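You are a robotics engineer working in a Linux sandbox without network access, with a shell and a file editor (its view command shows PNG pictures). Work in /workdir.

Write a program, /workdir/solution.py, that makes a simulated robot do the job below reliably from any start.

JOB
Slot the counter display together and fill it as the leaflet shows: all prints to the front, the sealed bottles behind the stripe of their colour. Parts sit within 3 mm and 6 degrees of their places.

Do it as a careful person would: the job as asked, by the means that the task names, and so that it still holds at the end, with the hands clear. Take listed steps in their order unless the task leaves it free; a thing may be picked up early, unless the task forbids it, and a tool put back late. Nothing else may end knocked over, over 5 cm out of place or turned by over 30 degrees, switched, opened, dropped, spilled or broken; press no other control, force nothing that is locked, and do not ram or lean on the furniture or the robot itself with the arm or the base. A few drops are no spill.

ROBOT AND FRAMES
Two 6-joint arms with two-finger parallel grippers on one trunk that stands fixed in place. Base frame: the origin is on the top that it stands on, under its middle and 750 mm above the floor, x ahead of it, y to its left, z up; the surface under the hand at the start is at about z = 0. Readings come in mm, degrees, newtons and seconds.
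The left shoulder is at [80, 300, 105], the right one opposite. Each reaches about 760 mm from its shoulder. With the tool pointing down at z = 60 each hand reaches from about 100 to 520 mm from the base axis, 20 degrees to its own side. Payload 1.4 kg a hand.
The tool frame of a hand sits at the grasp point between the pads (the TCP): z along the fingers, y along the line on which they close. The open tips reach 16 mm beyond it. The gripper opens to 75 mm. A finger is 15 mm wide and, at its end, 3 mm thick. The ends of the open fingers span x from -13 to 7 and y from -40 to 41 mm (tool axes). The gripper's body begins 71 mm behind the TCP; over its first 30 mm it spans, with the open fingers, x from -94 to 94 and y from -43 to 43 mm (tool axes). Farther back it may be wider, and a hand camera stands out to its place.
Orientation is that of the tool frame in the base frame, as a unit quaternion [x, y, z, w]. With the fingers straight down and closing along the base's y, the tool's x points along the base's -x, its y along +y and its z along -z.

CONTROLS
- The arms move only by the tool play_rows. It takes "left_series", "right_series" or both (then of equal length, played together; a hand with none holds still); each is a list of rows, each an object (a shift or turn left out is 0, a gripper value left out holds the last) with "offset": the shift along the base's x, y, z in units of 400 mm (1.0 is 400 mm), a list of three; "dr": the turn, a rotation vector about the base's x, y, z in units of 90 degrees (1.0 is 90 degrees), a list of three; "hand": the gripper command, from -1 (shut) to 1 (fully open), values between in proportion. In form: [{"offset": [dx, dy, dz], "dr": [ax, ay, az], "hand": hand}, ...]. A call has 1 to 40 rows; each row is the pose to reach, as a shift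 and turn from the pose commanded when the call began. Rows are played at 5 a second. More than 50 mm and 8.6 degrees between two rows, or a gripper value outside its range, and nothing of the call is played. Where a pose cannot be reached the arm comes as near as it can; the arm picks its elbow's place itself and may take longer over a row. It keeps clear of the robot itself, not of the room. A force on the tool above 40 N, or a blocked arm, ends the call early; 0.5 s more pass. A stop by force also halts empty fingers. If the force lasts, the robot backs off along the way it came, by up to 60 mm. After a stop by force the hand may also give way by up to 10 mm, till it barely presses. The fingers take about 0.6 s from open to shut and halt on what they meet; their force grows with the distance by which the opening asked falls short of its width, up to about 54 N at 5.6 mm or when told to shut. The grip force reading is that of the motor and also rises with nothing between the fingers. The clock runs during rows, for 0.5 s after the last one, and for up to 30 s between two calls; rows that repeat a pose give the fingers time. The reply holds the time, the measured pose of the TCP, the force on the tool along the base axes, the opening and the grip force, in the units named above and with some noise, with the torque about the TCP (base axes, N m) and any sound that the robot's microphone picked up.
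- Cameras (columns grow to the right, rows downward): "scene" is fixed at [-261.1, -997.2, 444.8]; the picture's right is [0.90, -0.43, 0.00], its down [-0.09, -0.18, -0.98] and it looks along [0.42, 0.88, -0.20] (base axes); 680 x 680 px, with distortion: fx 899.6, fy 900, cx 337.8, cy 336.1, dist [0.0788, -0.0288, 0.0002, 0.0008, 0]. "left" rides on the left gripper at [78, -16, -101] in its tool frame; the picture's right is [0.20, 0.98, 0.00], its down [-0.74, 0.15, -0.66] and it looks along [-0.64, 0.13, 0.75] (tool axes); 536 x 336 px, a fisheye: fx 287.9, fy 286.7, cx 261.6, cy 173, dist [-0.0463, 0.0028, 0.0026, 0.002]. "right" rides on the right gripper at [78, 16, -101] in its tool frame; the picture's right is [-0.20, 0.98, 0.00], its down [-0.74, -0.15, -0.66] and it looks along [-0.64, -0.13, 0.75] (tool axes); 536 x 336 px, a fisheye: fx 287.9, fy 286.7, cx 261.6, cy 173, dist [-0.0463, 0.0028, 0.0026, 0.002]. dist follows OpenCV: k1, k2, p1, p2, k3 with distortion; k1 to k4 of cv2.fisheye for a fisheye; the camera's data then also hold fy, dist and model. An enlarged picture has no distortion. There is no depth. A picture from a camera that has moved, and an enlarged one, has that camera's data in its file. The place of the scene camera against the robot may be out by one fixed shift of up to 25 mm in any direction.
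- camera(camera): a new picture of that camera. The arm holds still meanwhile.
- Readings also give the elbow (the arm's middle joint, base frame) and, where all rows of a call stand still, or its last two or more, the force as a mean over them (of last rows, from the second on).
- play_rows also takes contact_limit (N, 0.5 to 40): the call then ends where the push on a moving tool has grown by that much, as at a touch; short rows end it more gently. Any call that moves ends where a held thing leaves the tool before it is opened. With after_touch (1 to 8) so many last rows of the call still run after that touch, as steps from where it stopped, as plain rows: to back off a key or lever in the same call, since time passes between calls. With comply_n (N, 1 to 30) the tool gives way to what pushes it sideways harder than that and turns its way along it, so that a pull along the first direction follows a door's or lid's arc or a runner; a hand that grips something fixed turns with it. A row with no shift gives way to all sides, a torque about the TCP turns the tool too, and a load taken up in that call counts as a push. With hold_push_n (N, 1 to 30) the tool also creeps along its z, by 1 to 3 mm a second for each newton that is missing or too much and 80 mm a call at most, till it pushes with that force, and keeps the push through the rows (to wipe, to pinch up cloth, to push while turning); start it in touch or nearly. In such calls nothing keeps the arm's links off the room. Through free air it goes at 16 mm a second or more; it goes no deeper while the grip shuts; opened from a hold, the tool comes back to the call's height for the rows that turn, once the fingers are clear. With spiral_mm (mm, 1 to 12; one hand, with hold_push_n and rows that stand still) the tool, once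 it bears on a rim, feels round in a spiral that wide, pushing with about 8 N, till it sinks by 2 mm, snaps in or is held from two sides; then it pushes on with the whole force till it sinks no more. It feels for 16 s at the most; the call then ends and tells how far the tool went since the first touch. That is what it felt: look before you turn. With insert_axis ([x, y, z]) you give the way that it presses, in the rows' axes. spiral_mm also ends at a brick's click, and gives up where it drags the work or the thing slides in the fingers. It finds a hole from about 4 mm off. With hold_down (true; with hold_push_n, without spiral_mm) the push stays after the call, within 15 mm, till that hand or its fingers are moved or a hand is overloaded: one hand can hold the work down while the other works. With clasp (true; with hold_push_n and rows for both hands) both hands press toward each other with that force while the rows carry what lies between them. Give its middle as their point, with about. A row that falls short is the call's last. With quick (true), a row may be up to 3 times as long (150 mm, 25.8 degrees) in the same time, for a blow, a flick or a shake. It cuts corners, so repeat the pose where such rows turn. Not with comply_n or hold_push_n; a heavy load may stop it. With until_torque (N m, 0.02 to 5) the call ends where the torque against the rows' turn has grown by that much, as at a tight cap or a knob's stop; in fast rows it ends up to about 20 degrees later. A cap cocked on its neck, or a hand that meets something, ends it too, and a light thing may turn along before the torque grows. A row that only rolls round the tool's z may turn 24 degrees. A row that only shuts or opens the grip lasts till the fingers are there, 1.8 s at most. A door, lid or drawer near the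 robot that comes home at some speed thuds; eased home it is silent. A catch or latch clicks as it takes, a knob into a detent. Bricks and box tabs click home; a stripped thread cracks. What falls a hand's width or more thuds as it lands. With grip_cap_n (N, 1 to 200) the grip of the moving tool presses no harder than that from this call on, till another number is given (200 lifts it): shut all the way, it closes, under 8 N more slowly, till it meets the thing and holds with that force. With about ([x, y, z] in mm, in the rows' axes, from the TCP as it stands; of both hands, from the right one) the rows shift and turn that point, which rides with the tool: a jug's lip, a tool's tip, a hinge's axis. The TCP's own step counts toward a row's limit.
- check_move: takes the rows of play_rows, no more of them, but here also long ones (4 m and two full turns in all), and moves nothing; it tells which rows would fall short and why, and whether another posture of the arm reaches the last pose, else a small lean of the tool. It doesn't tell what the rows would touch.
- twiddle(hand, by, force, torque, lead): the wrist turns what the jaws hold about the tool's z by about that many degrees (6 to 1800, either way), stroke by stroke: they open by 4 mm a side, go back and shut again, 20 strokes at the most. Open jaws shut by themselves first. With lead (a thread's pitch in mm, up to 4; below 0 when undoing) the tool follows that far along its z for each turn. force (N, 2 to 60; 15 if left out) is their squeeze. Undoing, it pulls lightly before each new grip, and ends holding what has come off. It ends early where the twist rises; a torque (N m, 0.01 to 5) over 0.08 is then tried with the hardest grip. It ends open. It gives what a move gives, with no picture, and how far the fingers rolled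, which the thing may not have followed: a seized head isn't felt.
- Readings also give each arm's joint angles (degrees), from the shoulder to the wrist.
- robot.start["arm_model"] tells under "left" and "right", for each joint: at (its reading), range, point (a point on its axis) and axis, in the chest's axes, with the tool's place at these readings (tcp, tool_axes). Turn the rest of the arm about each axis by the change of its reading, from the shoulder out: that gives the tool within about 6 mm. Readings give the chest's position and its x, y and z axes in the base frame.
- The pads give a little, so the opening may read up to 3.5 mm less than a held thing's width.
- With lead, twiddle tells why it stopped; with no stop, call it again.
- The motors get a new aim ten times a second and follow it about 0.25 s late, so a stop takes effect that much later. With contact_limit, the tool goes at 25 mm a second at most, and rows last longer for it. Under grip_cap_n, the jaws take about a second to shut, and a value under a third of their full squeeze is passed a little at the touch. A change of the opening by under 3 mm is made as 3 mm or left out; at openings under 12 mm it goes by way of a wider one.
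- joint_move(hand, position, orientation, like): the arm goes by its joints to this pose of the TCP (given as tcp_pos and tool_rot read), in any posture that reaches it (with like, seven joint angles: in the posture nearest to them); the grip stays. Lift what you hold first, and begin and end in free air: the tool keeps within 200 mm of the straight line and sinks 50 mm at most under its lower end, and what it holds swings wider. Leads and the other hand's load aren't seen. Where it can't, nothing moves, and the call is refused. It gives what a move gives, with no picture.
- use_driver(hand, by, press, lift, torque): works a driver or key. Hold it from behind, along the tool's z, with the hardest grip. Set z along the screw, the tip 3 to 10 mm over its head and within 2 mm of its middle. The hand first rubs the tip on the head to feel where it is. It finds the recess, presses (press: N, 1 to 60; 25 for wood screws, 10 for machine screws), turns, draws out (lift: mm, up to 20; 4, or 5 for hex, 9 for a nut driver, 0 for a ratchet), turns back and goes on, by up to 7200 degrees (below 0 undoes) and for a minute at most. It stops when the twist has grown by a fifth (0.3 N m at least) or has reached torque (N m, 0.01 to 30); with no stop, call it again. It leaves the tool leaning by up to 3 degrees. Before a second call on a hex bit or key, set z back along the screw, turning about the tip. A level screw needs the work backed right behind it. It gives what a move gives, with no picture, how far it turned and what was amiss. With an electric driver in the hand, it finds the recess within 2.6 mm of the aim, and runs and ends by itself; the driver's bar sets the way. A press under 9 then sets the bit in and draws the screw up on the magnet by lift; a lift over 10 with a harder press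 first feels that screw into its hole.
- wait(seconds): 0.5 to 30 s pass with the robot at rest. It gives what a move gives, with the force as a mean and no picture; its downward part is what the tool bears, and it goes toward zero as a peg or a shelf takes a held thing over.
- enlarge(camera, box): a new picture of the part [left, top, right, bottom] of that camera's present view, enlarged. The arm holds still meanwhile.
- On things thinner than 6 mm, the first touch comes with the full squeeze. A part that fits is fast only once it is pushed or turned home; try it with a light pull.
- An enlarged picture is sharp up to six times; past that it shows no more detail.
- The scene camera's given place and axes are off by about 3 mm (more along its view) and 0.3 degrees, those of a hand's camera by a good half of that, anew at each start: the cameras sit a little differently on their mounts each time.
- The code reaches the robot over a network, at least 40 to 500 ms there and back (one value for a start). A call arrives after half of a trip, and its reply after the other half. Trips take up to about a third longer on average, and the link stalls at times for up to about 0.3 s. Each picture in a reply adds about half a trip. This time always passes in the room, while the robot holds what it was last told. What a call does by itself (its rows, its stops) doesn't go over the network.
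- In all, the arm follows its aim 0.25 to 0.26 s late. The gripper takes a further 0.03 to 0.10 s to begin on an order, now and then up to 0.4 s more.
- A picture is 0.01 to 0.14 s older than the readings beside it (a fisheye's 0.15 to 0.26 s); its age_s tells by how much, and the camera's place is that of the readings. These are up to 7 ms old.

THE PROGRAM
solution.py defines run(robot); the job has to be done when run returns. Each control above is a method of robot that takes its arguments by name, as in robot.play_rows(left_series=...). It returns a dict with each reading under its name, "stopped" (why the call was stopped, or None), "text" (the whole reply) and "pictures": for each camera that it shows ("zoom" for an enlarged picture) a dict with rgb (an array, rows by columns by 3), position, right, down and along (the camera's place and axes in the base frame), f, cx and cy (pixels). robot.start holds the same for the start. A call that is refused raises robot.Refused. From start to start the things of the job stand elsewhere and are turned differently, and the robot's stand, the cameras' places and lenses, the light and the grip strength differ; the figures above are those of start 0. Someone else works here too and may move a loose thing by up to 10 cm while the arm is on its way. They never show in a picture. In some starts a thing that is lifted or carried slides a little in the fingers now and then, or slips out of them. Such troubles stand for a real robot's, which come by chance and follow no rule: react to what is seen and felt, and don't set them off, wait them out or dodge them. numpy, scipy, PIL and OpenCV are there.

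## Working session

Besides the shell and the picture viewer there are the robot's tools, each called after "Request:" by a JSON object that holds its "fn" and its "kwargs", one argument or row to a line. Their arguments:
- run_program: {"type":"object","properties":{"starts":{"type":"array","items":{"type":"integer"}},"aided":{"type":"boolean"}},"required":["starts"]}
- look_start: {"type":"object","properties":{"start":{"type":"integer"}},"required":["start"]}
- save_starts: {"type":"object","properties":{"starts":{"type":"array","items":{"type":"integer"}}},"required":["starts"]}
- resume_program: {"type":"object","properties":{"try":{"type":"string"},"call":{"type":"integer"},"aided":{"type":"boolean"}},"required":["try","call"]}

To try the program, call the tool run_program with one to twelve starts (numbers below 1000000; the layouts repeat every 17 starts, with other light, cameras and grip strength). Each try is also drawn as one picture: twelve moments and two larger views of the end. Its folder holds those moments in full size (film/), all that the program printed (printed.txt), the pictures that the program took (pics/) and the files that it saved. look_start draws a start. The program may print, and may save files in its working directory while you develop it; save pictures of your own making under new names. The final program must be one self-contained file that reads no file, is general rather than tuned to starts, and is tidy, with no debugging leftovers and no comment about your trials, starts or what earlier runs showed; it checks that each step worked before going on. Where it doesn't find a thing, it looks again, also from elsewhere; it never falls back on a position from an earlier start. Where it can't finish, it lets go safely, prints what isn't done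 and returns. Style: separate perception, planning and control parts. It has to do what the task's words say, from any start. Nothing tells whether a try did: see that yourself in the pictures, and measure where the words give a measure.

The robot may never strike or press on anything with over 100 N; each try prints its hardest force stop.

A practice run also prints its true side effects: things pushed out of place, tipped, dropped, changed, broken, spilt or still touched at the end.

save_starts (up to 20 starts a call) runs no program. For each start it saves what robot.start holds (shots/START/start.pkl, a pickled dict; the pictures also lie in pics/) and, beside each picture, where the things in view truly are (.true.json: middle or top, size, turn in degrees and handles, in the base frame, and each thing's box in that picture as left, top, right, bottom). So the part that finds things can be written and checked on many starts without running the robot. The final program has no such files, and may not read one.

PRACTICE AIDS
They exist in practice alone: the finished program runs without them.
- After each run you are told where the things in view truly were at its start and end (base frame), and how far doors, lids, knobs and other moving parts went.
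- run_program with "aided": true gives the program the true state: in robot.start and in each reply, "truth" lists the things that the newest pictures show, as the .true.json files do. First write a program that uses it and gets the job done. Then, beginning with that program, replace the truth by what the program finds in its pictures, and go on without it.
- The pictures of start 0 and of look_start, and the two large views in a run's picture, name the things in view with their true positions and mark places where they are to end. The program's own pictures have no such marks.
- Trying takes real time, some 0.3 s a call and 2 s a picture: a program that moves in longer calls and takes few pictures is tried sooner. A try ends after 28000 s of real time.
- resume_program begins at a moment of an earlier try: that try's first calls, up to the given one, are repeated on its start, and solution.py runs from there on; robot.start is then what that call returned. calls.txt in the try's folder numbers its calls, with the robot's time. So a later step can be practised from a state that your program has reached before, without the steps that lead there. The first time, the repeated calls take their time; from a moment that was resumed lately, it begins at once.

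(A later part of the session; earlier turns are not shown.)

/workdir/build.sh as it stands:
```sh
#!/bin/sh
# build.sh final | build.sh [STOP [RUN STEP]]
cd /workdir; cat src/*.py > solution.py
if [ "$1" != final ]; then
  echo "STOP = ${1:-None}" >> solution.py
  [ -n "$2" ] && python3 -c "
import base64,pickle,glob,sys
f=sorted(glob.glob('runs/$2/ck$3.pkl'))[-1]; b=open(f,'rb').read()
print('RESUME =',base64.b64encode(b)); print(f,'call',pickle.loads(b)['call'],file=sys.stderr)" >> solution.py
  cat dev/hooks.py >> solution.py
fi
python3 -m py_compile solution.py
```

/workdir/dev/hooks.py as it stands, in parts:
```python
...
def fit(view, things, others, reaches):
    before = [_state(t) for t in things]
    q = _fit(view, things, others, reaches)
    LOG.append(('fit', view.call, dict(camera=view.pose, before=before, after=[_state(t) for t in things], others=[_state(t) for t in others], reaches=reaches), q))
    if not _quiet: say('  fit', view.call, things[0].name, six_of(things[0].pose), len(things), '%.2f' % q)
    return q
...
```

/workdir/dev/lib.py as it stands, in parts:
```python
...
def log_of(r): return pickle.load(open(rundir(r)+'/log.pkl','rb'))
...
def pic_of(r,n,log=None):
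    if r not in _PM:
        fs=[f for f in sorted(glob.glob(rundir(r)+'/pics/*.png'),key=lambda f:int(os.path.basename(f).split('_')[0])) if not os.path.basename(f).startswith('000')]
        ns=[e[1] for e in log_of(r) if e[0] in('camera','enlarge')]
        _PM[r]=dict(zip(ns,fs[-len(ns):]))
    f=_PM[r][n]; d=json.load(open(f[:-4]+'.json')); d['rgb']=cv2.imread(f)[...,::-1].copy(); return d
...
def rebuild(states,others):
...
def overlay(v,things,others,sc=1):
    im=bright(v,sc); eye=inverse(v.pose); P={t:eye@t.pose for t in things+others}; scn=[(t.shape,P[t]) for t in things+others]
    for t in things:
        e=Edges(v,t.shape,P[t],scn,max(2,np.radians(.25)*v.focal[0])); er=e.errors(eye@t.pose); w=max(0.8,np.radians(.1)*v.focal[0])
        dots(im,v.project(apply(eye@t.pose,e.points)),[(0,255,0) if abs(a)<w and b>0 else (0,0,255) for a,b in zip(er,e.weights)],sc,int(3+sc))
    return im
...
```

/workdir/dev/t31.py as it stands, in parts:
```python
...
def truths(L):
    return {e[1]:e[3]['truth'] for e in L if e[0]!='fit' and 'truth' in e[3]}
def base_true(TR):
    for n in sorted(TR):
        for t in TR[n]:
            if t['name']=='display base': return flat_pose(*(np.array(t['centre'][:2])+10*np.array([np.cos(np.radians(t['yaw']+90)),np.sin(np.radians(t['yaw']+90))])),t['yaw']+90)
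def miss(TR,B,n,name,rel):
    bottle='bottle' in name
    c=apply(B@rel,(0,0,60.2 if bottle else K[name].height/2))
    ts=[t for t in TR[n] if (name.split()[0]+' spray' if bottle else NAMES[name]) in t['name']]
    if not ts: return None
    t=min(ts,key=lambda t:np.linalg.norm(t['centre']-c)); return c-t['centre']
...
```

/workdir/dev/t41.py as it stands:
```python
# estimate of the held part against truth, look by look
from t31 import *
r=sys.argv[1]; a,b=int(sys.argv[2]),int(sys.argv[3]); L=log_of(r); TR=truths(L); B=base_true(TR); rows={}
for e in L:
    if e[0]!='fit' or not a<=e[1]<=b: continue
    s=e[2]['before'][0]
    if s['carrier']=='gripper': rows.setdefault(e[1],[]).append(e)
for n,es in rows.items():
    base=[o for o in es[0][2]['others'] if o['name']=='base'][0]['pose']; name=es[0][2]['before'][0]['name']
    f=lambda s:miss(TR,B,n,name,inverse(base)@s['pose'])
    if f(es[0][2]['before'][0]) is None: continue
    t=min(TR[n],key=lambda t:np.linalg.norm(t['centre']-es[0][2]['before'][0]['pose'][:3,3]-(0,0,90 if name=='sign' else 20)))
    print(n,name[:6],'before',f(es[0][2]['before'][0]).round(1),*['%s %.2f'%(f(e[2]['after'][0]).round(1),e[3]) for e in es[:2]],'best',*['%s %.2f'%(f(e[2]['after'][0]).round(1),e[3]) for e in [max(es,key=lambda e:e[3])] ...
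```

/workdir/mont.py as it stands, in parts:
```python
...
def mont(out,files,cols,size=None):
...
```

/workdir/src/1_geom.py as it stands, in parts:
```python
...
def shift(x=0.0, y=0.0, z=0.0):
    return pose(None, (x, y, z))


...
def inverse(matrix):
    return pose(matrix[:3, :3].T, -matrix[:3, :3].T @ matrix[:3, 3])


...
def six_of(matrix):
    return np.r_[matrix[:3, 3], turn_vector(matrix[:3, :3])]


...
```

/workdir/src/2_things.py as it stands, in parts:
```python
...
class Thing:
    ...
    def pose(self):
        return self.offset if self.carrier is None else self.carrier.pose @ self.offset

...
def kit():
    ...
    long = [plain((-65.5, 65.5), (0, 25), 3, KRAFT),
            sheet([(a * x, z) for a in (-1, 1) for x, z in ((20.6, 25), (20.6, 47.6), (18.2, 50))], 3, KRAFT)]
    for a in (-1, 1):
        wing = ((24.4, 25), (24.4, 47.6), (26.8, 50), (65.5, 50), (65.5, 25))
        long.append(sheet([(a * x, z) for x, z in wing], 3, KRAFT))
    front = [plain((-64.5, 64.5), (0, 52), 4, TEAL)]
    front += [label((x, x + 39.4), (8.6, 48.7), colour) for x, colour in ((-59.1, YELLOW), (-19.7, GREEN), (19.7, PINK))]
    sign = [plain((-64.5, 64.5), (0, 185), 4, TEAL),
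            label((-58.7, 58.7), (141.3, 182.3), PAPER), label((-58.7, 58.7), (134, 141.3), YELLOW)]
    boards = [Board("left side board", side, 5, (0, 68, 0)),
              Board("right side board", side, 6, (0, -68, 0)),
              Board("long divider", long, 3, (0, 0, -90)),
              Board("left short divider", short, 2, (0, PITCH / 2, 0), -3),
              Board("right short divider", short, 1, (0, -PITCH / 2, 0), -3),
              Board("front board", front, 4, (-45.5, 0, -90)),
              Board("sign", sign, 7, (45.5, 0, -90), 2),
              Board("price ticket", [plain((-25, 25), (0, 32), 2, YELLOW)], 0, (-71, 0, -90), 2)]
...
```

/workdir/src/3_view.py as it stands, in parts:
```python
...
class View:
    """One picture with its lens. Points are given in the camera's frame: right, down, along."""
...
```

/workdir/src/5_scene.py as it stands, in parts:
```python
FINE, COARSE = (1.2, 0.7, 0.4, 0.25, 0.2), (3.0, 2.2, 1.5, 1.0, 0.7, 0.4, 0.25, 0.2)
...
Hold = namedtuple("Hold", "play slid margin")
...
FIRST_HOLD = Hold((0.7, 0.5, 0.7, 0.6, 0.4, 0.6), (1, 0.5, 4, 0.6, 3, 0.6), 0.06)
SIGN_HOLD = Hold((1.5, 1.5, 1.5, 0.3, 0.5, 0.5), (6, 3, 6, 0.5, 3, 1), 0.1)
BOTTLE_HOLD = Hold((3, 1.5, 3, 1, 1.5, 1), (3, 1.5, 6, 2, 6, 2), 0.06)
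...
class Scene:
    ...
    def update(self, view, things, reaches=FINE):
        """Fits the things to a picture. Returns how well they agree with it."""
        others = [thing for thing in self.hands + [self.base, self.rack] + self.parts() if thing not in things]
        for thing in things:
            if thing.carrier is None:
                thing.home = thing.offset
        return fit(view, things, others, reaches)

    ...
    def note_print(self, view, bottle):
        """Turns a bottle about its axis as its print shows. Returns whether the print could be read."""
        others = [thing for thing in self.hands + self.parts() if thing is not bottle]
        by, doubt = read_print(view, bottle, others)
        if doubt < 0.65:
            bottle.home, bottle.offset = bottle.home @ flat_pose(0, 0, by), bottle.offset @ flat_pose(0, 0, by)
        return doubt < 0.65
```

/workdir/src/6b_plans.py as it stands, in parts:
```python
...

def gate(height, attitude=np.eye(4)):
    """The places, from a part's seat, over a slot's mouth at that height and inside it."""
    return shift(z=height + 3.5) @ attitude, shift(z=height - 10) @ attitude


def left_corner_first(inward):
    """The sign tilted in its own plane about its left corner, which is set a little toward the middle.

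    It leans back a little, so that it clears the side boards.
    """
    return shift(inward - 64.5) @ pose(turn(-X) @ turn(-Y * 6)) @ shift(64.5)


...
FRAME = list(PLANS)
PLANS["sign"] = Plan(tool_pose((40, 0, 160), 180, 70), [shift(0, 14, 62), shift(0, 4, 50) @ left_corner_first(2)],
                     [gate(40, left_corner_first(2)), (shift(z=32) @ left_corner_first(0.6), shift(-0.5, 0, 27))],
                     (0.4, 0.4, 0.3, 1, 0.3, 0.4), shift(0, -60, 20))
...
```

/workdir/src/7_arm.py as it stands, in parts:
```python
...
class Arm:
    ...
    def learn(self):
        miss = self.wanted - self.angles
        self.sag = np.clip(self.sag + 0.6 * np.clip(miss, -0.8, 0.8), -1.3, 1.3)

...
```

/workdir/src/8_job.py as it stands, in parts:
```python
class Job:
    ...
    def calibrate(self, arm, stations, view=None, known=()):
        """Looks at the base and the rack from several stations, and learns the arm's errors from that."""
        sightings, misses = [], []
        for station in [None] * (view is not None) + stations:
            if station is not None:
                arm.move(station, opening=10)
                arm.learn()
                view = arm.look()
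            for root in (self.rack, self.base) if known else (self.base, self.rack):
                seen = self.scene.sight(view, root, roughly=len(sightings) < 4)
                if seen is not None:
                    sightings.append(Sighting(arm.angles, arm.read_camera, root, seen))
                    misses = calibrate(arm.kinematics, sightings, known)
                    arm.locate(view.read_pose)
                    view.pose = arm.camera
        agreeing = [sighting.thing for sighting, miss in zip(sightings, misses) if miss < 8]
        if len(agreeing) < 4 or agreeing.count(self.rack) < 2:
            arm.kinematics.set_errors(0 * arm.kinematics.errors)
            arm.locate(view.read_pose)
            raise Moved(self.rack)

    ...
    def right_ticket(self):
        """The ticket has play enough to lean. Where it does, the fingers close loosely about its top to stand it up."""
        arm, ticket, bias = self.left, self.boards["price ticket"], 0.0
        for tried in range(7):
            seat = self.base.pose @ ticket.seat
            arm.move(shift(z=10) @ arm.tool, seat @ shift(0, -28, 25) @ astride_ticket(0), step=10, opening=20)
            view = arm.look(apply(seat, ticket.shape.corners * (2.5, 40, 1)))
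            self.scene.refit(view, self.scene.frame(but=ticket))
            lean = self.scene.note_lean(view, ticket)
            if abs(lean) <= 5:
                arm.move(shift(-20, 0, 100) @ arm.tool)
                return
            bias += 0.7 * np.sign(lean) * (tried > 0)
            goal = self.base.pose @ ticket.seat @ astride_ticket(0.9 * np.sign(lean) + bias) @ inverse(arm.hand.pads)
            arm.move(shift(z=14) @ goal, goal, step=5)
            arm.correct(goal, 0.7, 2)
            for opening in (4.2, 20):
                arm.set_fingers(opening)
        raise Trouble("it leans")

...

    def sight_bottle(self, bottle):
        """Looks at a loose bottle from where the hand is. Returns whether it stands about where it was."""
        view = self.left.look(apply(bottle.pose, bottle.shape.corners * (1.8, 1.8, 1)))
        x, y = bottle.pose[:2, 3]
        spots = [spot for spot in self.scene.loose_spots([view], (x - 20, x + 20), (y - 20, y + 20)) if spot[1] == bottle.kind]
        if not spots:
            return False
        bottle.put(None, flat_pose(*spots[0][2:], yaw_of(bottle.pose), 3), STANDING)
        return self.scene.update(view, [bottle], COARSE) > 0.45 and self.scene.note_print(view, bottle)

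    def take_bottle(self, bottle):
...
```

```bash
cd /workdir && python3 - <<'E'
def sub(f,a,b,n=1):
    s=open(f).read(); assert s.count(a)==n,(f,a,s.count(a)); open(f,'w').write(s.replace(a,b))
f='src/8_job.py'
sub(f,'''    def sight_bottle(self, bottle):
        """Looks at a loose bottle from where the hand is. Returns whether it stands about where it was."""''','''    def sight_bottle(self, bottle, first=False):
        """Looks at a loose bottle. Returns whether it stands about where it was and, at first sight, shows its print."""''')
sub(f,'''        return self.scene.update(view, [bottle], COARSE) > 0.45 and self.scene.note_print(view, bottle)
''','''        if self.scene.update(view, [bottle], COARSE) < (0.4 if first else 0.25):
            return False
        return self.scene.note_print(view, bottle) or not first
''')
sub(f,'''        arm.learn()
        if not self.sight_bottle(bottle):''','''        arm.learn()
        if not self.sight_bottle(bottle, first=True):''')
sub(f,'if abs(lean) <= 5:','if -5 <= lean <= 4:')
E
grep -n "GATE\|TROUBLE\|SITS" runs/025_start28/trace.txt | tail -22 | cut -c1-120;  awk '/^STEP 14/{f=1} f' runs/025_start28/trace.txt | grep "at \[\|GATE\|TROUBLE\|STEP" | cut -c1-170 | head -70
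```

```text
658:  GATE mb 72 calls 9
672:  GATE mb 42 calls 5
683:  SITS mb True
734:  GATE lb 72 calls 5
749:  GATE lb 42 calls 6
760:  SITS lb True
797:  GATE rb 72 calls 5
812:  GATE rb 42 calls 6
823:  SITS rb True
868:  GATE mb 72 calls 8
883:  GATE mb 42 calls 6
894:  SITS mb True
947:  GATE lb 72 calls 5
961:  GATE lb 42 calls 5
972:  SITS lb True
1020:  GATE sign 47 calls 8
1252:  TROUBLE 626 Trouble('it does not enter its slot')
1303:  GATE sign 47 calls 10
1356:  GATE sign 37 calls 28
1366:  SITS sign True
1404:  GATE pt 8 calls 6
1415:  SITS pt True
STEP 14 fit the sign call 478 t 637.7
    at [-0.5 18.7 62.  -0.6 19.5 67.7] rot [-1.4 -2.5  0.3] hand [  42.    -2.4  161.4 -104.7    2.4 -145.7] F [-1.1 -1.6 -2.8]
    at [ 0.3 14.2 60.7  0.3 14.3 60.6] rot [0.1 0.  0. ] hand [  41.2   -1.4  161.9 -104.6    2.2 -146.1] F [ 0.1 -0.1 -2.2]
    at [ 1.5  6.8 54.6  0.9  7.  66.9] rot [-0.5 -5.5  0.1] hand [  39.9   -1.3  162.2 -104.3    2.4 -146.4] F [-3.3 -3.9 -4.2]
    at [ 2.4  5.2 51.2  1.6  5.3 64.8] rot [-1.  -6.1 -0. ] hand [  39.6   -1.5  162.1 -104.2    2.4 -146.4] F [-4.  -6.  -4.5]
    at [ 1.2  0.8 44.1  0.6  1.1 57.2] rot [-0.9 -5.8  0.1] hand [  39.7   -1.4  162.6 -104.1    2.3 -146.4] F [5.1 4.8 2.6]
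    at [ 1.8  0.3 43.4  1.1  0.6 56.8] rot [-1.  -6.   0.1] hand [  39.8   -1.2  162.8 -104.1    2.2 -146.5] F [3.1 2.7 1.3]
    at [ 0.2  0.6 35.4 -0.3  1.  47.3] rot [-0.6 -5.3  0.2] hand [  40.5   -0.4  162.9 -104.1    2.3 -146.6] F [3.8 4.1 1.7]
  GATE sign 47 calls 8
    at [ 0.4  2.3 35.  -0.2  2.1 47.8] rot [-0.8 -5.7 -0.1] hand [  39.    -2.9  162.7 -104.2    2.1 -146.4] F [0.5 1.  2.2]
    at [-0.2  2.3 35.1 -0.8  2.  47.8] rot [-0.7 -5.7 -0.2] hand [  39.4   -1.9  162.5 -104.1    2.  -146.5] F [-0.8 -2.6  0.1]
    at [-0.2  2.2 35.3 -0.8  2.  48.1] rot [-0.7 -5.7 -0.1] hand [  39.5   -1.4  162.2 -104.     2.2 -146.6] F [ 0.  -0.9  3. ]
    at [-0.2  2.2 35.4 -0.8  2.  48.2] rot [-0.7 -5.7 -0.1] hand [  39.7   -1.7  162.2 -104.     2.  -146.4] F [-0.9 -2.9  0.8]
    at [-0.3  2.3 35.5 -0.9  2.3 48.3] rot [-0.6 -5.7 -0. ] hand [  39.7   -1.6  162.1 -104.     2.1 -146.5] F [-2.5 -4.1  0.1]
    at [-7.7  3.4 36.7 -7.7  4.4 33.7] rot [1.1 1.3 0.4] hand [  40.6   -2.1  162.2 -104.2    2.2 -146.5] F [3.3 4.7 1.3]
    at [-0.3  1.5 35.5 -0.9  1.5 48. ] rot [-0.7 -5.6 -0.1] hand [  39.8   -2.7  162.  -104.2    2.1 -146.6] F [-0.1 -1.1  1.7]
    at [-0.5  1.7 35.9 -1.1  1.6 48.2] rot [-0.6 -5.5 -0.1] hand [  40.1   -1.9  161.9 -104.1    2.1 -146.6] F [5.1 3.8 4. ]
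    at [-0.5  1.7 35.9 -1.1  1.7 48.2] rot [-0.6 -5.5 -0. ] hand [  39.8   -2.8  161.8 -104.1    1.9 -146.4] F [ 0.2 -0.2  2.4]
    at [-0.3  1.6 35.7 -0.9  1.7 47.9] rot [-0.6 -5.5  0. ] hand [  39.7   -2.3  161.6 -103.9    2.  -146.5] F [-2.1 -2.1  0.4]
    at [-0.4  1.5 35.6 -1.   1.7 48.1] rot [-0.7 -5.6  0. ] hand [  40.2   -2.7  161.4 -104.3    1.9 -146.5] F [-2.2 -3.6  0.1]
    at [-4.   2.6 36.5 -4.   3.  34. ] rot [1.1 1.1 0.1] hand [  40.2   -3.1  161.5 -104.2    2.  -146.5] F [3.5 3.7 3.1]
    at [-2.3  0.6 36.6 -2.8  0.9 48.3] rot [-0.5 -5.2  0.1] hand [  40.2   -1.8  161.9 -103.8    1.9 -146.6] F [3.4 5.2 3.8]
    at [-1.2 -0.9 35.8 -1.7  0.4 48. ] rot [-0.8 -5.4  0.6] hand [  39.5   -2.9  161.5 -103.9    2.  -146.7] F [2.  2.5 3.8]
    at [-2.1 -0.7 36.  -2.6  0.1 47.8] rot [-0.8 -5.3  0.3] hand [  40.    -1.9  161.5 -104.     2.1 -146.9] F [1.3 2.  3.6]
    at [-2.7 -0.5 35.9 -3.3  0.2 47.3] rot [-0.8 -5.1  0.2] hand [  39.5   -2.7  161.6 -103.8    2.1 -146.9] F [3.6 4.1 3.3]
    at [-1.9 -0.5 35.9 -2.5  0.2 47.7] rot [-0.7 -5.3  0.3] hand [  38.6   -3.1  161.5 -103.5    2.  -147. ] F [2.5 3.6 3.3]
    at [-7.   0.6 36.5 -7.   1.5 33.7] rot [1.1 1.2 0.4] hand [  40.2   -1.8  161.4 -103.7    2.1 -147.1] F [3.2 5.1 3.6]
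    at [-3.2  0.6 36.2 -3.7  1.6 47.6] rot [-0.4 -5.1  0.4] hand [  39.8   -1.5  161.1 -103.6    2.  -147.1] F [1.7 3.7 2.7]
    at [-2.   0.8 36.3 -2.6  1.4 48.3] rot [-0.6 -5.4  0.2] hand [  39.5   -1.4  160.9 -103.5    1.9 -147.2] F [-1.9 -4.1 -1.7]
    at [-2.2  1.  36.4 -2.8  1.5 48.3] rot [-0.5 -5.3  0.2] hand [  39.5   -1.4  160.9 -103.5    1.9 -147.2] F [-0.3 -0.2  1.8]
    at [-2.2  1.  36.4 -2.8  1.5 48.3] rot [-0.6 -5.3  0.2] hand [ 39.7  -1.3 160.7 103.4  -2.  147.2] F [-1.  -1.6 -0.3]
    at [-2.2  1.  36.2 -2.8  1.6 48.3] rot [-0.6 -5.4  0.2] hand [ 39.8  -1.6 160.8 103.5  -1.8 147.2] F [-2.1 -2.  -0.3]
    at [-6.1  2.8 37.6 -6.1  3.2 34.6] rot [0.7 1.3 0.2] hand [ 40.8  -1.7 160.3 103.6  -2.  147.1] F [2.2 4.5 3.2]
    at [-2.3  3.5 36.7 -2.8  3.1 48.3] rot [-0.4 -5.2 -0.2] hand [ 39.7  -1.8 160.4 103.6  -1.7 147.1] F [-0.2 -0.8  0.9]
    at [-2.3  3.5 36.7 -2.8  3.  48.1] rot [-0.3 -5.1 -0.2] hand [ 39.4  -1.6 160.4 103.5  -1.7 147.2] F [-2.6 -5.  -0.8]
    at [-2.3  3.4 36.4 -2.8  3.  48. ] rot [-0.3 -5.2 -0.2] hand [  39.8   -1.   160.7 -103.3    1.6 -147.3] F [-1.4 -3.4  0.3]
    at [-2.9  3.5 36.7 -3.4  4.2 48.1] rot [-0.3 -5.1  0.3] hand [  39.8   -1.8  160.8 -103.5    1.6 -147.2] F [1.7 2.4 3.6]
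    at [-2.9  3.5 36.8 -3.3  4.  47.8] rot [-0.2 -4.9  0.2] hand [  39.4   -1.6  160.8 -103.3    1.7 -147.3] F [3.8 3.6 3.9]
    at [-5.9  3.7 37.4 -5.9  4.4 34.3] rot [1.4 1.4 0.3] hand [ 40.2  -1.4 160.8 103.4  -1.8 147.3] F [1.7 3.5 3.2]
    at [-3.4  3.7 37.  -3.9  3.7 48.5] rot [-0.3 -5.1  0. ] hand [ 39.9  -1.9 161.2 103.4  -1.7 147.3] F [5.4 5.7 4.4]
    at [-3.5  3.1 36.7 -4.   3.3 48. ] rot [-0.3 -5.   0.1] hand [  39.7   -1.5  161.1 -103.2    1.5 -147.3] F [1.5 2.1 2.1]
    at [-2.9  3.  37.  -3.4  3.  48.4] rot [-0.3 -5.  -0. ] hand [  39.5   -0.9  161.1 -103.     1.6 -147.5] F [-0.9 -0.8 -0.7]
    at [-2.9  3.  36.9 -3.4  3.  48.9] rot [-0.5 -5.3  0. ] hand [  39.5   -1.4  160.7 -103.2    1.6 -147.5] F [-3.  -3.  -1.5]
    at [-3.8  3.  36.8 -4.3  3.  48.1] rot [-0.5 -5.  -0. ] hand [  39.3   -2.1  160.6 -103.2    1.5 -147.4] F [-4.3 -5.5 -1.9]
    at [-9.3  4.7 37.7 -9.3  5.4 34.4] rot [1.  1.5 0.3] hand [ 40.   -1.2 160.6 102.9  -1.6 147.6] F [3.2 4.7 4.1]
  TROUBLE 626 Trouble('it does not enter its slot')
STEP 14 fit the sign call 626 t 825.3
    at [ 1.1 21.8 61.2  1.  21.2 65.3] rot [-0.6 -1.8 -0.3] hand [  40.3   -1.1  162.  -103.7    1.9 -146.4] F [2.  2.9 0.3]
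    at [ 0.8 11.6 58.7  0.8 12.4 59.6] rot [-0.3 -0.4  0.4] hand [  39.3   -1.3  162.2 -103.7    2.1 -146.9] F [-1.  -0.3 -4.8]
    at [-0.6 13.3 62.3 -0.6 13.4 62. ] rot [-0.1  0.2  0.1] hand [  38.9   -0.2  162.2 -103.7    2.  -147.1] F [ 2.4  2.5 -0.2]
    at [ 1.9  5.2 51.3  1.2  5.1 64.6] rot [-1.1 -5.9 -0.1] hand [  39.1   -1.   162.4 -103.6    1.9 -147. ] F [1.2 1.7 1.4]
    at [ 0.5  0.6 43.6 -0.2  1.  56.4] rot [-0.9 -5.7  0.1] hand [  39.7   -1.3  162.9 -103.5    1.9 -147.1] F [6.2 8.  1.7]
    at [ 2.   0.2 43.8  1.4  0.4 56.9] rot [-0.9 -5.8  0. ] hand [  39.6   -0.6  162.6 -103.4    2.  -147.2] F [2.9 3.3 0.7]
    at [ 0.2  0.2 35.7 -0.4  0.5 47.8] rot [-0.8 -5.4  0.1] hand [  39.3   -0.3  162.6 -103.2    2.  -147.3] F [4.4 5.2 3.5]
  GATE sign 47 calls 10
    at [ 0.2  0.3 35.  -0.5  0.7 48. ] rot [-1.  -5.8  0.1] hand [  39.1   -1.   162.2 -103.4    1.9 -147.2] F [-2.5 -4.5 -2.6]
    at [-0.3  0.3 36.  -0.3 -0.5 34.6] rot [-0.3  0.6 -0.3] hand [  38.1   -2.4  162.2 -103.1    1.9 -147.1] F [2.7 3.1 3.8]
    at [ 1.1 -0.8 34.2  0.4 -0.5 48.2] rot [-1.  -6.2  0.1] hand [  39.1   -1.   162.  -103.2    1.9 -147.2] F [2.1 2.9 1.4]
    at [ 1.4 -0.9 33.8  0.7 -0.3 47.6] rot [-1.1 -6.1  0.2] hand [  39.1   -0.8  161.4 -103.3    2.1 -147.3] F [-3.6 -7.1 -2.4]
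    at [ 1.4 -0.8 33.9  0.7 -0.2 47. ] rot [-1.1 -5.8  0.2] hand [  38.8   -0.6  161.2 -103.2    2.1 -147.4] F [3.6 1.8 6.5]
    at [ 1.9 -0.4 25.9  1.  -0.4 40.8] rot [-1.2 -6.6 -0.1] hand [  39.6   -0.6  161.7 -103.1    1.9 -147.4] F [ 3.1  3.7 -1.1]
    at [ 1.4 -0.4 29.8  0.6  0.2 44.1] rot [-0.9 -6.3  0.2] hand [  39.5   -0.7  161.5 -103.2    1.7 -147.3] F [0.5 2.6 0.1]
    at [ 0.9 -0.4 25.3  0.9 -0.2 26.3] rot [ 0.  -0.4  0.1] hand [  40.4   -1.4  161.5 -103.3    1.8 -147.1] F [2.1 5.1 0.7]
  GATE sign 37 calls 28
    at [ 1.2 -0.7 -2.3  1.2 -0.3 -2.2] rot [ 0.2 -0.1  0.2] hand [  40.1   -1.9  161.4 -103.3    1.8 -147.2] F [-0.2  1.3  2.2]
STEP 15 fit the price ticket call 690 t 922.3
    at [-2.8 -2.3 25.2 -2.8 -2.5 24.9] rot [ 5.   0.4 -0.3] hand [ 0.5 -1.  37.5  0.2  1.7  0.1] F [-1.9 -0.1  0.9]
    at [-1.  -4.5 21.2 -1.  -4.2 20.9] rot [3.8 0.4 0.3] hand [ 0.5 -1.1 36.8  0.2  1.6  0.2] F [0.9 1.7 0.6]
    at [ 0.2  0.3 11.7  0.2  0.3 11.7] rot [ 4.3 -0.   0.1] hand [ 0.7 -1.1 36.6  0.3  1.6  0.2] F [-0.8 -1.1 -0.6]
    at [ 0.  -0.1  0.7  0.  -0.   0.6] rot [4.8 0.  0.1] hand [ 0.7 -1.  36.5  0.2  1.6  0.2] F [-1.2 -0.5  7.3]
```

```bash
cd /workdir && awk '/^STEP 14/{f=1} f' runs/025_start28/trace.txt | grep "at \[\|move\|GATE" | cut -c1-150 | sed -n 8,30p; cd dev; OMP_NUM_THREADS=1 python3 t41.py 025_start28 484 520 | cut -c1-100; python3 ev.py 025_start28 495 506 sign;  python3 ev.py 025_start28 640 690 sign
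```

```text
  move 488 r [355. 199. 234.] miss [ 0.6 -0.4 -0.9 -0.   0.  -0.2] dq [-0.  -0.1  0.3 -0.2  0.1  0.1] sag [ 0.  -0.7 -0.4 -0.5 -0.2  0. ]
    at [ 0.3 14.2 60.7  0.3 14.3 60.6] rot [0.1 0.  0. ] hand [  41.2   -1.4  161.9 -104.6    2.2 -146.1] F [ 0.1 -0.1 -2.2]
  move 490 r [344. 215. 242.] miss [-3.7 -0.   8.6  0.8 -0.3  0.1] dq [ 0.3 -0.9  0.  -0.1  0.1  0.3] sag [ 0.  -0.7 -0.4 -0.5 -0.2  0. ]
  move 491 r [348. 214. 231.] miss [ 0.6 -1.3 -2.  -0.2  0.1 -0. ] dq [-0.1  0.   0.2  0.2 -0.1 -0.2] sag [-0.1 -0.2 -0.4 -0.4 -0.2 -0.2]
  move 492 r [349. 215. 237.] miss [ 1.6  0.   3.8  0.3 -0.5 -0.1] dq [-0.1  0.  -0.6  0.1  0.  -0.3] sag [-0.  -0.2 -0.5 -0.6 -0.2 -0.1]
    at [ 1.5  6.8 54.6  0.9  7.  66.9] rot [-0.5 -5.5  0.1] hand [  39.9   -1.3  162.2 -104.3    2.4 -146.4] F [-3.3 -3.9 -4.2]
  move 494 r [349. 216. 234.] miss [ 0.8 -0.   1.2 -0.1 -0.  -0. ] dq [-0.1  0.2 -0.7  0.5 -0.  -0.1] sag [-0.  -0.2 -0.5 -0.6 -0.2 -0.1]
    at [ 2.4  5.2 51.2  1.6  5.3 64.8] rot [-1.  -6.1 -0. ] hand [  39.6   -1.5  162.1 -104.2    2.4 -146.4] F [-4.  -6.  -4.5]
  move 496 r [345. 216. 220.] miss [ 1.6  0.3 -6.4 -0.6  0.4  0.1] dq [-0.2  0.6  0.2 -0.1 -0.2 -0.1] sag [-0.  -0.2 -0.5 -0.6 -0.2 -0.1]
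  move 497 r [344. 216. 226.] miss [ 0.5 -0.1 -0.5 -0.1  0.  -0. ] dq [-0.1  0.3 -0.5  0.5 -0.1 -0.2] sag [ 0.1 -0.6 -0.6 -0.5 -0.1 -0. ]
  move 498 r [344. 216. 227.] miss [ 0.6  0.2  0.8  0.1 -0.1  0.1] dq [-0.1  0.2 -0.5  0.3 -0.2 -0.2] sag [ 0.1 -0.7 -0.3 -0.8  0.   0.1]
    at [ 1.2  0.8 44.1  0.6  1.1 57.2] rot [-0.9 -5.8  0.1] hand [  39.7   -1.4  162.6 -104.1    2.3 -146.4] F [5.1 4.8 2.6]
  move 500 r [344. 216. 227.] miss [ 0.5 -0.  -0.   0.   0.  -0. ] dq [-0.1  0.1 -0.1  0.  -0.1  0. ] sag [ 0.1 -0.7 -0.3 -0.8  0.   0.1]
    at [ 1.8  0.3 43.4  1.1  0.6 56.8] rot [-1.  -6.   0.1] hand [  39.8   -1.2  162.8 -104.1    2.2 -146.5] F [3.1 2.7 1.3]
  move 502 r [344. 215. 218.] miss [ 0.5 -1.1  4.5  0.6 -0.4 -0. ] dq [-0.1 -0.6  0.4 -0.6 -0.2 -0. ] sag [ 0.1 -0.7 -0.3 -0.8  0.   0.1]
    at [ 0.2  0.6 35.4 -0.3  1.  47.3] rot [-0.6 -5.3  0.2] hand [  40.5   -0.4  162.9 -104.1    2.3 -146.6] F [3.8 4.1 1.7]
  GATE sign 47 calls 8
  move 504 r [344. 216. 220.] miss [-0.5 -1.1  4.4  0.3 -0.3 -0.1] dq [ 0.  -0.5  0.1  0.   0.1  0. ] sag [ 0.1 -0.7 -0.3 -0.8  0.   0.1]
  move 505 r [344. 217. 219.] miss [-0.5 -0.   3.5  0.4 -0.2 -0. ] dq [ 0.  -0.3  0.1 -0.2 -0.   0.1] sag [ 0.1 -0.4 -0.3 -0.8 -0.   0.1]
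  move 506 r [343. 218. 218.] miss [-1.1  0.8  2.2  0.4 -0.1  0. ] dq [ 0.1 -0.2  0.2 -0.4  0.   0.2] sag [ 0.1 -0.2 -0.3 -0.7 -0.   0. ]
    at [ 0.4  2.3 35.  -0.2  2.1 47.8] rot [-0.8 -5.7 -0.1] hand [  39.    -2.9  162.7 -104.2    2.1 -146.4] F [0.5 1.  2.2]
  move 508 r [344. 218. 218.] miss [ 2.1 -0.7  2.4  0.3 -0.4 -0.3] dq [-0.2 -0.2 -0.  -0.2  0.2 -0.1] sag [ 0.1 -0.2 -0.3 -0.7 -0.   0. ]
  move 509 r [344. 218. 218.] miss [ 1.9 -0.7  2.4  0.3 -0.3 -0.2] dq [-0.2 -0.2 -0.  -0.2  0.1 -0.1] sag [ 0.2 -0.1 -0.3 -0.6 -0.1  0.1]
485 sign before [ 0.2 -3.3 -4.4] [ 0.5 -3.4 -4.3] 0.47 [-0.2 -0.3 -4.8] 0.68 best -90.0 1
489 sign before [ 0.2 -0.5 -2.4] [-0.5 -0.4 -2.9] 0.67 [-0.2  0.3 -2.8] 0.67 best -90.0 1
493 sign before [-0.5  0.4 -3.3] [-0.8 -0.3 -3.2] 0.77 [-0.9 -0.5 -3.2] 0.77 best -90.0 5
495 sign before [-0.9 -1.1 -4.2] [-0.7 -1.2 -4. ] 0.77 [-0.6 -1.1 -3.8] 0.76 best -90.0 5
499 sign before [-0.1 -0.6 -1.9] [-0.1 -0.5 -2.3] 0.68 [-0.2 -0.7 -2.5] 0.69 best -90.0 5
501 sign before [-0.3 -1.  -2.8] [-0.5 -0.9 -2.9] 0.67 [-0.7 -1.  -3.1] 0.67 best -90.0 5
503 sign before [ 0.2 -2.2 -3.4] [-0.7 -1.4 -3.5] 0.70 [-0.8 -1.3 -3. ] 0.71 best -90.0 5
507 sign before [-2.7  0.8 -3.8] [-0.  -0.9 -3.6] 0.65 [-0.1 -1.  -3.8] 0.64 best -90.0 5
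510 sign before [ 0.6 -1.9 -3.7] [-0.2 -1.4 -3.5] 0.67 [-0.2 -1.1 -2.6] 0.68 best -90.0 5
513 sign before [ 0.4 -1.6 -4.7] [-0.3 -1.3 -4.3] 0.68 [-0.1 -1.  -3.3] 0.69 best -90.0 5
516 sign before [-0.5 -1.2 -4.2] [-0.2 -1.3 -4.2] 0.68 [-0.2 -1.2 -3.7] 0.68 best -90.0 5
519 sign before [-0.  -1.4 -4.3] [-0.2 -1.3 -4.1] 0.68 [-0.2 -1.2 -3.5] 0.69 best -90.0 5
496 play open 3.5 | tsb7 342,249,150 y-90 t6
497 play open 3.5 | tsb7 341,249,156 y-90 t5
498 play open 3.5 | tsb7 341,249,157 y-90 t5
502 play open 3.5 | tsb7 341,250,149 y-90 t5
504 play open 3.5 | tsb7 342,249,151 y-90 t5
505 play open 3.5 | tsb7 342,250,151 y-90 t5
506 play open 3.5 | tsb7 342,250,149 y-90 t5
641 play open 3.5 | tsb7 345,249,170 y-90 t5
642 play open 3.5 | tsb7 347,249,166 y-91 t5
643 play open 3.5 | tsb7 346,249,165 y-90 t5
645 play open 3.5 | tsb7 340,250,150 y-90 t6
646 play open 3.5 | tsb7 340,249,156 y-90 t6
647 play open 3.5 | tsb7 341,250,157 y-90 t5
649 play open 3.5 | tsb7 340,247,158 y-90 t6
650 play open 3.5 | tsb7 341,249,158 y-90 t5
651 play open 3.5 | tsb7 341,249,157 y-90 t5
653 play open 3.5 | tsb7 341,250,149 y-90 t5
655 play open 3.5 | tsb7 341,251,150 y-90 t5
656 play open 3.5 | tsb7 341,251,149 y-90 t5
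659 play open 3.5 | tsb7 340,241,143 y-91 t1
661 play open 3.5 | tsb7 340,250,148 y-90 t5
662 play open 3.5 | tsb7 340,250,148 y-90 t6
666 play open 3.5 | tsb7 341,250,147 y-90 t6
667 play open 3.5 | tsb7 341,250,148 y-90 t6
670 play open 3.5 | tsb7 341,250,147 y-90 t6
673 play open 3.5 | tsb7 341,250,133 y-90 t7
674 play open 3.5 | tsb7 341,250,135 y-90 t7
675 play open 3.5 | tsb7 341,250,139 y-90 t7
678 play open 3.5 | tsb7 340,250,142 y-90 t6
679 play open 3.5 | tsb7 340,250,143 y-90 t6
681 play open 3.5 | tsb7 339,241,132 y-90 t0
683 play open 3.5 | tsb7 338,240,105 y-90 t0
685 play open 3.5 | tsb7 339,240,106 y-90 t0
686 play open 3.5 | tsb7 337,240,105 y-90 t1
```

```bash
cd /workdir/dev && cat > t55.py <<'E'
from t31 import *
ims=[]
for st in (14,24,28):
    r='025_start%d'%st; L=log_of(r); TR=truths(L); B=base_true(TR)
    es=[e for e in L if e[0]=='fit' and e[2]['before'][0]['name']=='sign']; n=es[0][1]; e=max([e for e in es if e[1]==n],key=lambda e:e[3])
    v=View(pic_of(r,n)); v.pose=e[2]['camera']; T,O=rebuild(e[2]['after'],e[2]['others']); base=[o for o in O if o.name=='base'][0]
    for k in range(3):
        T[0].home=T[0].offset; q=fit(v,T,O,FINE)
    print(st,n,q,miss(TR,B,n,'sign',inverse(base.pose)@T[0].pose),v.pose[:3,3],six_of(base.pose))
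    if st==14: ims.append(overlay(v,T,O,3))
mont('/workdir/v/a.png',ims,1,1608)
E
OMP_NUM_THREADS=1 python3 t55.py
```

```text
14 455 0.6022129313059201 [ 3.96 -1.92 -2.09] [135.92 427.33 218.99] [289.86 239.96  -0.32  -0.13   0.15  -0.55]
24 415 0.684086999612887 [ 2.09 -2.02 -1.67] [135.12 424.92 219.68] [289.55 241.37  -3.44   0.46   0.08  -0.2 ]
28 483 0.6710595868415741 [ 0.48 -3.17 -4.37] [135.74 423.51 216.88] [292.8  243.15  -5.18  -0.23   0.07   0.49]
```

View /workdir/v/a.png

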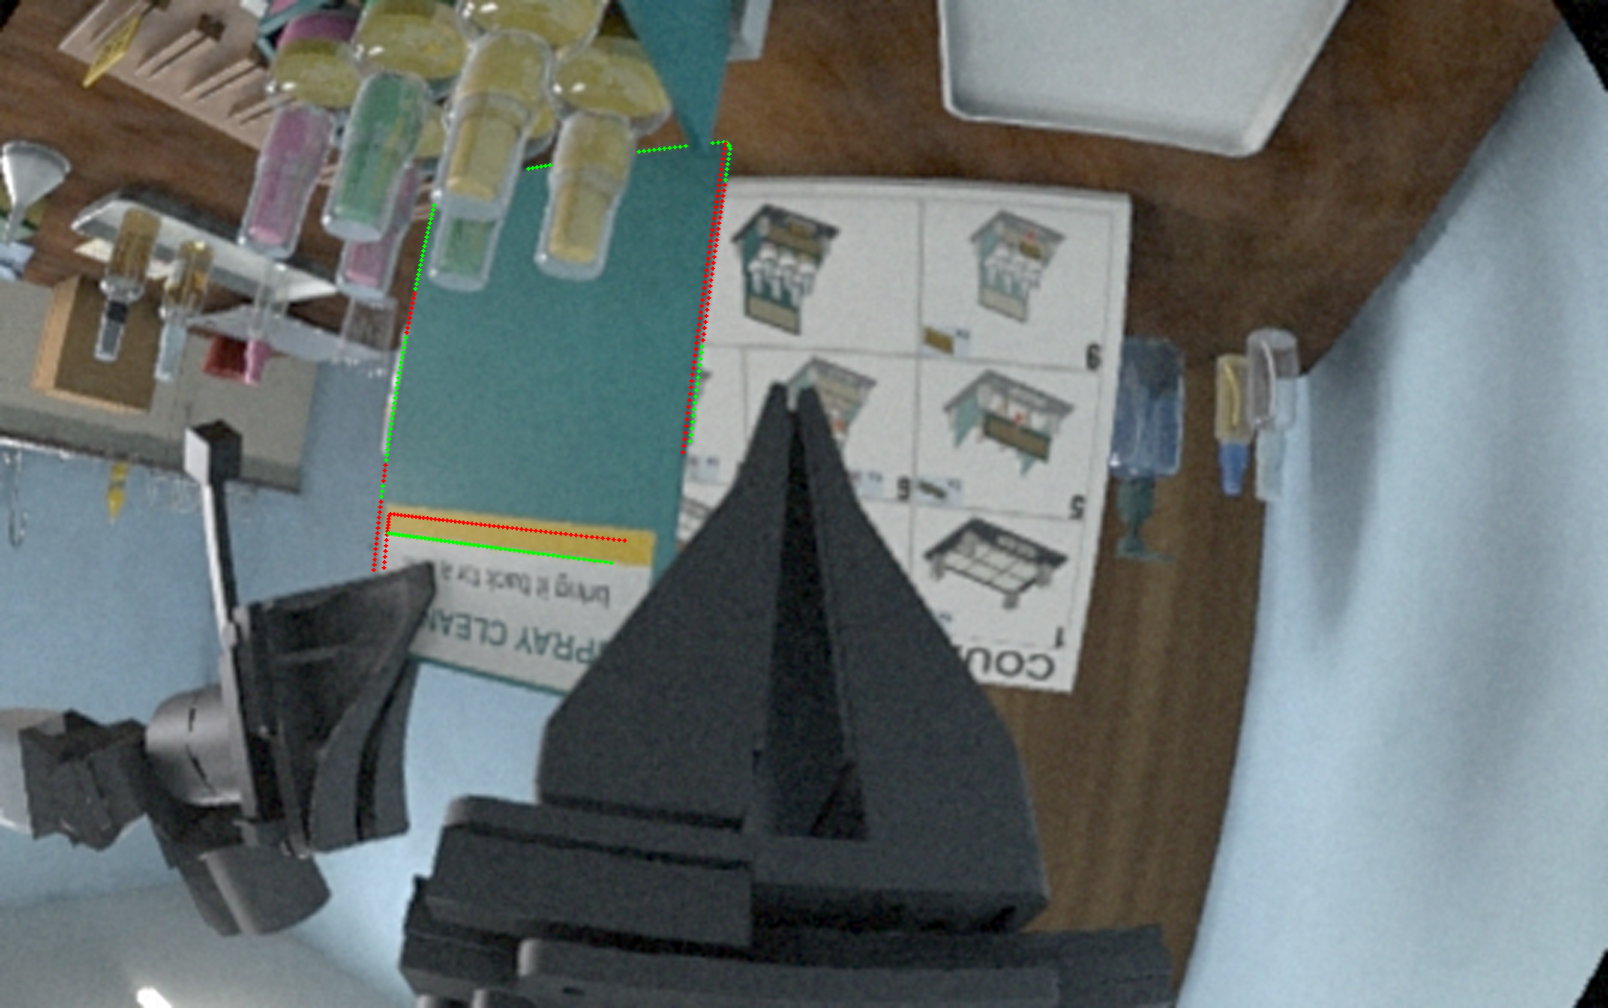

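```bash
cd /workdir/dev && sed -i 's/(134, 141.3), YELLOW/(132, 141.3), YELLOW/' ../src/2_things.py && OMP_NUM_THREADS=1 python3 t55.py && cat > t56.py <<'E'
# where the near looks alone put the sign
from t31 import *
for st in sys.argv[1].split(','):
    r='025_start%s'%st; L=log_of(r); TR=truths(L); B=base_true(TR); out=[]
    ns=sorted({e[1] for e in L if e[0]=='fit' and e[2]['before'][0]['name']=='sign' and e[2]['before'][0]['carrier']=='gripper'})[2:9:2]
    for n in ns:
        es=[e for e in L if e[0]=='fit' and e[1]==n]; e=es[1]
        v=View(pic_of(r,n)); v.pose=e[2]['camera']
        TB,O=rebuild(es[0][2]['after'],es[0][2]['others'])
        for k in range(2): TB[0].home=TB[0].offset; qb=fit(v,TB,O,FINE)
        T,O=rebuild(e[2]['after'],e[2]['others']); T[0].play=np.array((6,3,6,.5,1,1.))
        for k in range(6): T[0].home=T[0].offset; q=fit(v,T,O,FINE)
        out.append('(%.1f %.1f %.1f|%d %d)'%(*miss(TR,B,n,'sign',inverse(TB[0].pose)@T[0].pose),100*qb,100*q))
    print(st,*out,flush=True)
E
(OMP_NUM_THREADS=1 python3 t56.py 13,14,15,16,17 > /tmp/a.txt 2>&1 & OMP_NUM_THREADS=1 python3 t56.py 24,25,27,28,29 > /tmp/b.txt 2>&1; wait); cat /tmp/a.txt /tmp/b.txt
```

```text
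14 455 0.6756041594501986 [ 3.93 -1.91 -2.12] [135.92 427.33 218.99] [289.86 239.96  -0.32  -0.13   0.15  -0.55]
24 415 0.7616099881014666 [ 2.07 -2.   -1.69] [135.12 424.92 219.68] [289.55 241.37  -3.44   0.46   0.08  -0.2 ]
28 483 0.7546965343887536 [ 0.5  -3.18 -4.41] [135.74 423.51 216.88] [292.8  243.15  -5.18  -0.23   0.07   0.49]
13 (-0.8 -1.9 -0.1|47 54) (0.1 -1.3 -1.4|50 74) (-0.4 -0.4 -0.3|50 59) (0.4 0.4 -0.2|51 64)
14 (-0.4 -1.2 -1.6|47 47) (-0.7 -0.2 -0.9|50 60) (-0.8 -0.8 -2.1|50 58) (-0.1 -0.2 -1.7|48 59)
15 (-0.2 0.1 -1.1|54 73) (-0.8 0.2 -0.5|54 66) (0.2 -0.5 0.2|56 71) (-0.4 -0.5 -0.5|55 69)
16 (-0.5 -0.5 0.1|49 71) (-0.0 0.7 -0.2|53 61) (-0.5 -0.2 -0.0|55 65) (-0.3 -0.3 -0.7|54 66)
17 (-0.4 -0.8 -1.4|50 59) (-0.6 -0.5 -1.8|53 72) (-0.2 -0.6 -1.2|52 65) (-1.0 -1.0 -1.0|51 67)
24 (0.0 -0.6 -2.5|52 54) (-0.2 -0.0 -1.1|55 66) (-0.4 0.3 -1.1|54 66) (0.0 -0.6 -0.6|55 68)
25 (-1.0 -1.5 0.7|49 79) (-0.4 -0.5 -0.3|49 71) (-0.6 -0.4 -0.2|50 71) (-0.2 -1.0 -0.1|51 72)
27 (1.2 2.3 3.0|52 59) (-0.7 0.1 -0.6|52 58) (-0.3 -0.9 -0.4|53 65) (-0.5 0.1 1.0|54 63)
28 (-0.2 0.2 -2.7|47 59) (-0.6 -1.0 -3.4|50 67) (-0.8 -0.9 -1.5|50 66) (-0.3 -0.8 -1.6|49 64)
29 (-0.9 -2.7 -0.9|45 62) (-0.4 -0.5 -0.8|47 57) (-0.6 -0.7 -0.9|46 58) (-0.3 -0.2 -2.4|41 61)
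```

```bash
cd /workdir && python3 - <<'E'
def sub(f,a,b,n=1):
    s=open(f).read(); assert s.count(a)==n,(f,a,s.count(a)); open(f,'w').write(s.replace(a,b))
sub('src/5_scene.py','SIGN_HOLD = Hold((1.5, 1.5, 1.5, 0.3','SIGN_HOLD = Hold((1.5, 1.5, 4, 0.3')
f='src/6b_plans.py'
sub(f,'''def gate(height, attitude=np.eye(4)):''','''def gate(height, attitude=np.eye(4), depth=10):''')
sub(f,'shift(z=height - 10) @ attitude','shift(z=height - depth) @ attitude')
sub(f,'''shift(0, 4, 50) @ left_corner_first(2)],
                     [gate(40, left_corner_first(2)), (shift(z=32)''','''shift(0, 4, 50) @ left_corner_first(2.7)],
                     [gate(40, left_corner_first(2.7), 13), (shift(z=32)''')
E
cat src/5_scene.py | sed -n 1,125p; ./build.sh
```

```text
FINE, COARSE = (1.2, 0.7, 0.4, 0.25, 0.2), (3.0, 2.2, 1.5, 1.0, 0.7, 0.4, 0.25, 0.2)
IN_RACK, STANDING = (2, 0.3, 0.1, 1.5, 0.1, 0.3), (5, 5, 2, 0.5, 0.5, 1)
LET_GO, ROUGHLY = (1.5, 0.7, 1.5, 2, 1.5, 0.7), (20, 20, 20, 5, 5, 5)
WORK_AREA = (170, 460), (-80, 420), (-28, -14, 0, 14, 28)

# The play of a held part about the grip, its play if it has slid in the fingers, and how much better a slide has to agree.
Hold = namedtuple("Hold", "play slid margin")
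BOARD_HOLD = Hold((0.7, 0.25, 0.7, 0.3, 0.4, 0.3), (1, 0.25, 4, 0.3, 3, 0.3), 0.06)
FIRST_HOLD = Hold((0.7, 0.5, 0.7, 0.6, 0.4, 0.6), (1, 0.5, 4, 0.6, 3, 0.6), 0.06)
SIGN_HOLD = Hold((1.5, 1.5, 4, 0.3, 0.5, 0.5), (6, 3, 6, 0.5, 3, 1), 0.1)
BOTTLE_HOLD = Hold((3, 1.5, 3, 1, 1.5, 1), (3, 1.5, 6, 2, 6, 2), 0.06)

# The slides that are tried: each a turn about the grip and a drop.
SHORT_SLIDES = (0, 0), (0, 3), (0, 6), (0, -3), (4, 2), (-4, 2)
LONG_SLIDES = [(angle, drop) for angle in (0, -7, 7) for drop in (0, 10)]


def slid(offset, slides):
    """The offsets in the hand to which a part comes by these slides."""
    return [pose(turn(Y * angle)) @ offset @ shift(z=-drop) for angle, drop in slides]


def carry_along(part, was, now):
    """Moves a part on its carrier so that it stands against the pose now as it did against the pose was."""
    part.offset = inverse(part.carrier.pose) @ now @ inverse(was) @ part.pose


class Scene:
    """The things of the job, each where it was last seen."""

    def __init__(self, hands):
        self.base, self.rack, self.boards = Thing("base", base_shape()), Thing("rack", rack_shape()), kit()
        self.bottles, self.hands = [], hands
        self.white, self.stripes = np.array(WHITE, float), {}
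        for board in self.boards.values():
            board.put(self.rack, board.in_rack, IN_RACK)

    def parts(self):
        return list(self.boards.values()) + self.bottles

    def on(self, carrier):
        """A thing and the parts that it carries."""
        return [carrier] + [part for part in self.parts() if part.carrier is carrier]

    def frame(self, but=None):
        """The base and the boards on it."""
        return [thing for thing in self.on(self.base) if not isinstance(thing, Bottle) and thing is not but]

    def update(self, view, things, reaches=FINE):
        """Fits the things to a picture. Returns how well they agree with it."""
        others = [thing for thing in self.hands + [self.base, self.rack] + self.parts() if thing not in things]
        for thing in things:
            if thing.carrier is None:
                thing.home = thing.offset
        return fit(view, things, others, reaches)

    def best_of(self, view, things, guesses, play, reaches=FINE):
        """Fits the things from each guess of the first one's offset. Keeps the best fit and returns its agreement."""
        first, before, fits = things[0], [thing.offset for thing in things], []
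        for guess in guesses:
            for thing, offset in zip(things, before):
                thing.offset = offset
            first.put(first.carrier, guess, play)
            fits.append((self.update(view, things, reaches), [thing.offset for thing in things]))
        agreement, offsets = max(fits, key=lambda pair: pair[0])
        for thing, offset in zip(things, offsets):
            thing.offset = offset
        first.home = first.offset
        return agreement

    def refit(self, view, things, reaches=FINE):
        """Fits the base or the rack with parts on it; where they agree badly, from beside its place too."""
        start = things[0].offset
        agreement = self.update(view, things, reaches)
        if agreement < 0.6:
            guesses = [things[0].offset] + [start @ shift(*3 * axis) for axis in (X, -X, Y, -Y)]
            agreement = self.best_of(view, things, guesses, ON_TABLE, reaches)
        return agreement

    def follow(self, view, part, hold, start, trials, reaches):
        """Fits a held part to a picture from its offset start, and tries whether it has slid in the fingers.

        A trial, with its guesses and reaches, is made where the agreement is under its limit. Returns the agreement.
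        """
        agreement = self.best_of(view, [part], [start], hold.play, reaches)
        offset = part.offset
        for limit, guesses, reaches in trials:
            if agreement < limit:
                better = self.best_of(view, [part], guesses, hold.slid, reaches)
                if better > max(agreement + hold.margin, 0.4) and self.over_floor(part):
                    agreement, start, offset = better, part.offset, part.offset
        part.home, part.offset = start, offset
        return agreement

    def over_floor(self, part):
        return apply(inverse(self.base.pose @ part.seat) @ part.pose, part.foot)[:, 2].min() > -4

    def note_held(self, view, part, close):
        """Fits the display and a held part to a picture. Returns how well the display agrees."""
        hand, base_was, by_other = part.carrier, self.base.pose, part.carrier is not self.hands[0]
        reaches = FINE if close and not by_other else COARSE
        agreement = self.refit(view, self.frame(), reaches)
        if by_other:
            carry_along(part, base_was, self.base.pose)
        if by_other or isinstance(part, Bottle):
            trials = (0.8, [part.offset], COARSE), (0.25, slid(part.offset, LONG_SLIDES), COARSE)
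            self.follow(view, part, SIGN_HOLD if by_other else BOTTLE_HOLD, part.offset, trials, reaches)
            if not by_other:
                self.note_print(view, part)
        else:
            start, taken = hand.flatten(part.home), hand.flatten(part.taken)
            trials = (0.85, slid(taken, SHORT_SLIDES) + [start], FINE), (0.25, slid(start, LONG_SLIDES), COARSE)
            hold = FIRST_HOLD if len(hand.planes) < 3 else BOARD_HOLD
            if self.follow(view, part, hold, start, trials * close, reaches) > 0.6 and close:
                hand.note_plane(part.offset)
        return agreement

    def find_sign(self, view):
        """Finds the sign in the other hand, which is known only roughly against the one that looks."""
        sign = self.boards["sign"]
        guesses = [sign.offset @ shift(*by * axis) for axis in (X, Y, Z) for by in (-5, 5)]
        self.best_of(view, [sign], guesses, (8, 8, 8, 2, 2, 2), COARSE)
```

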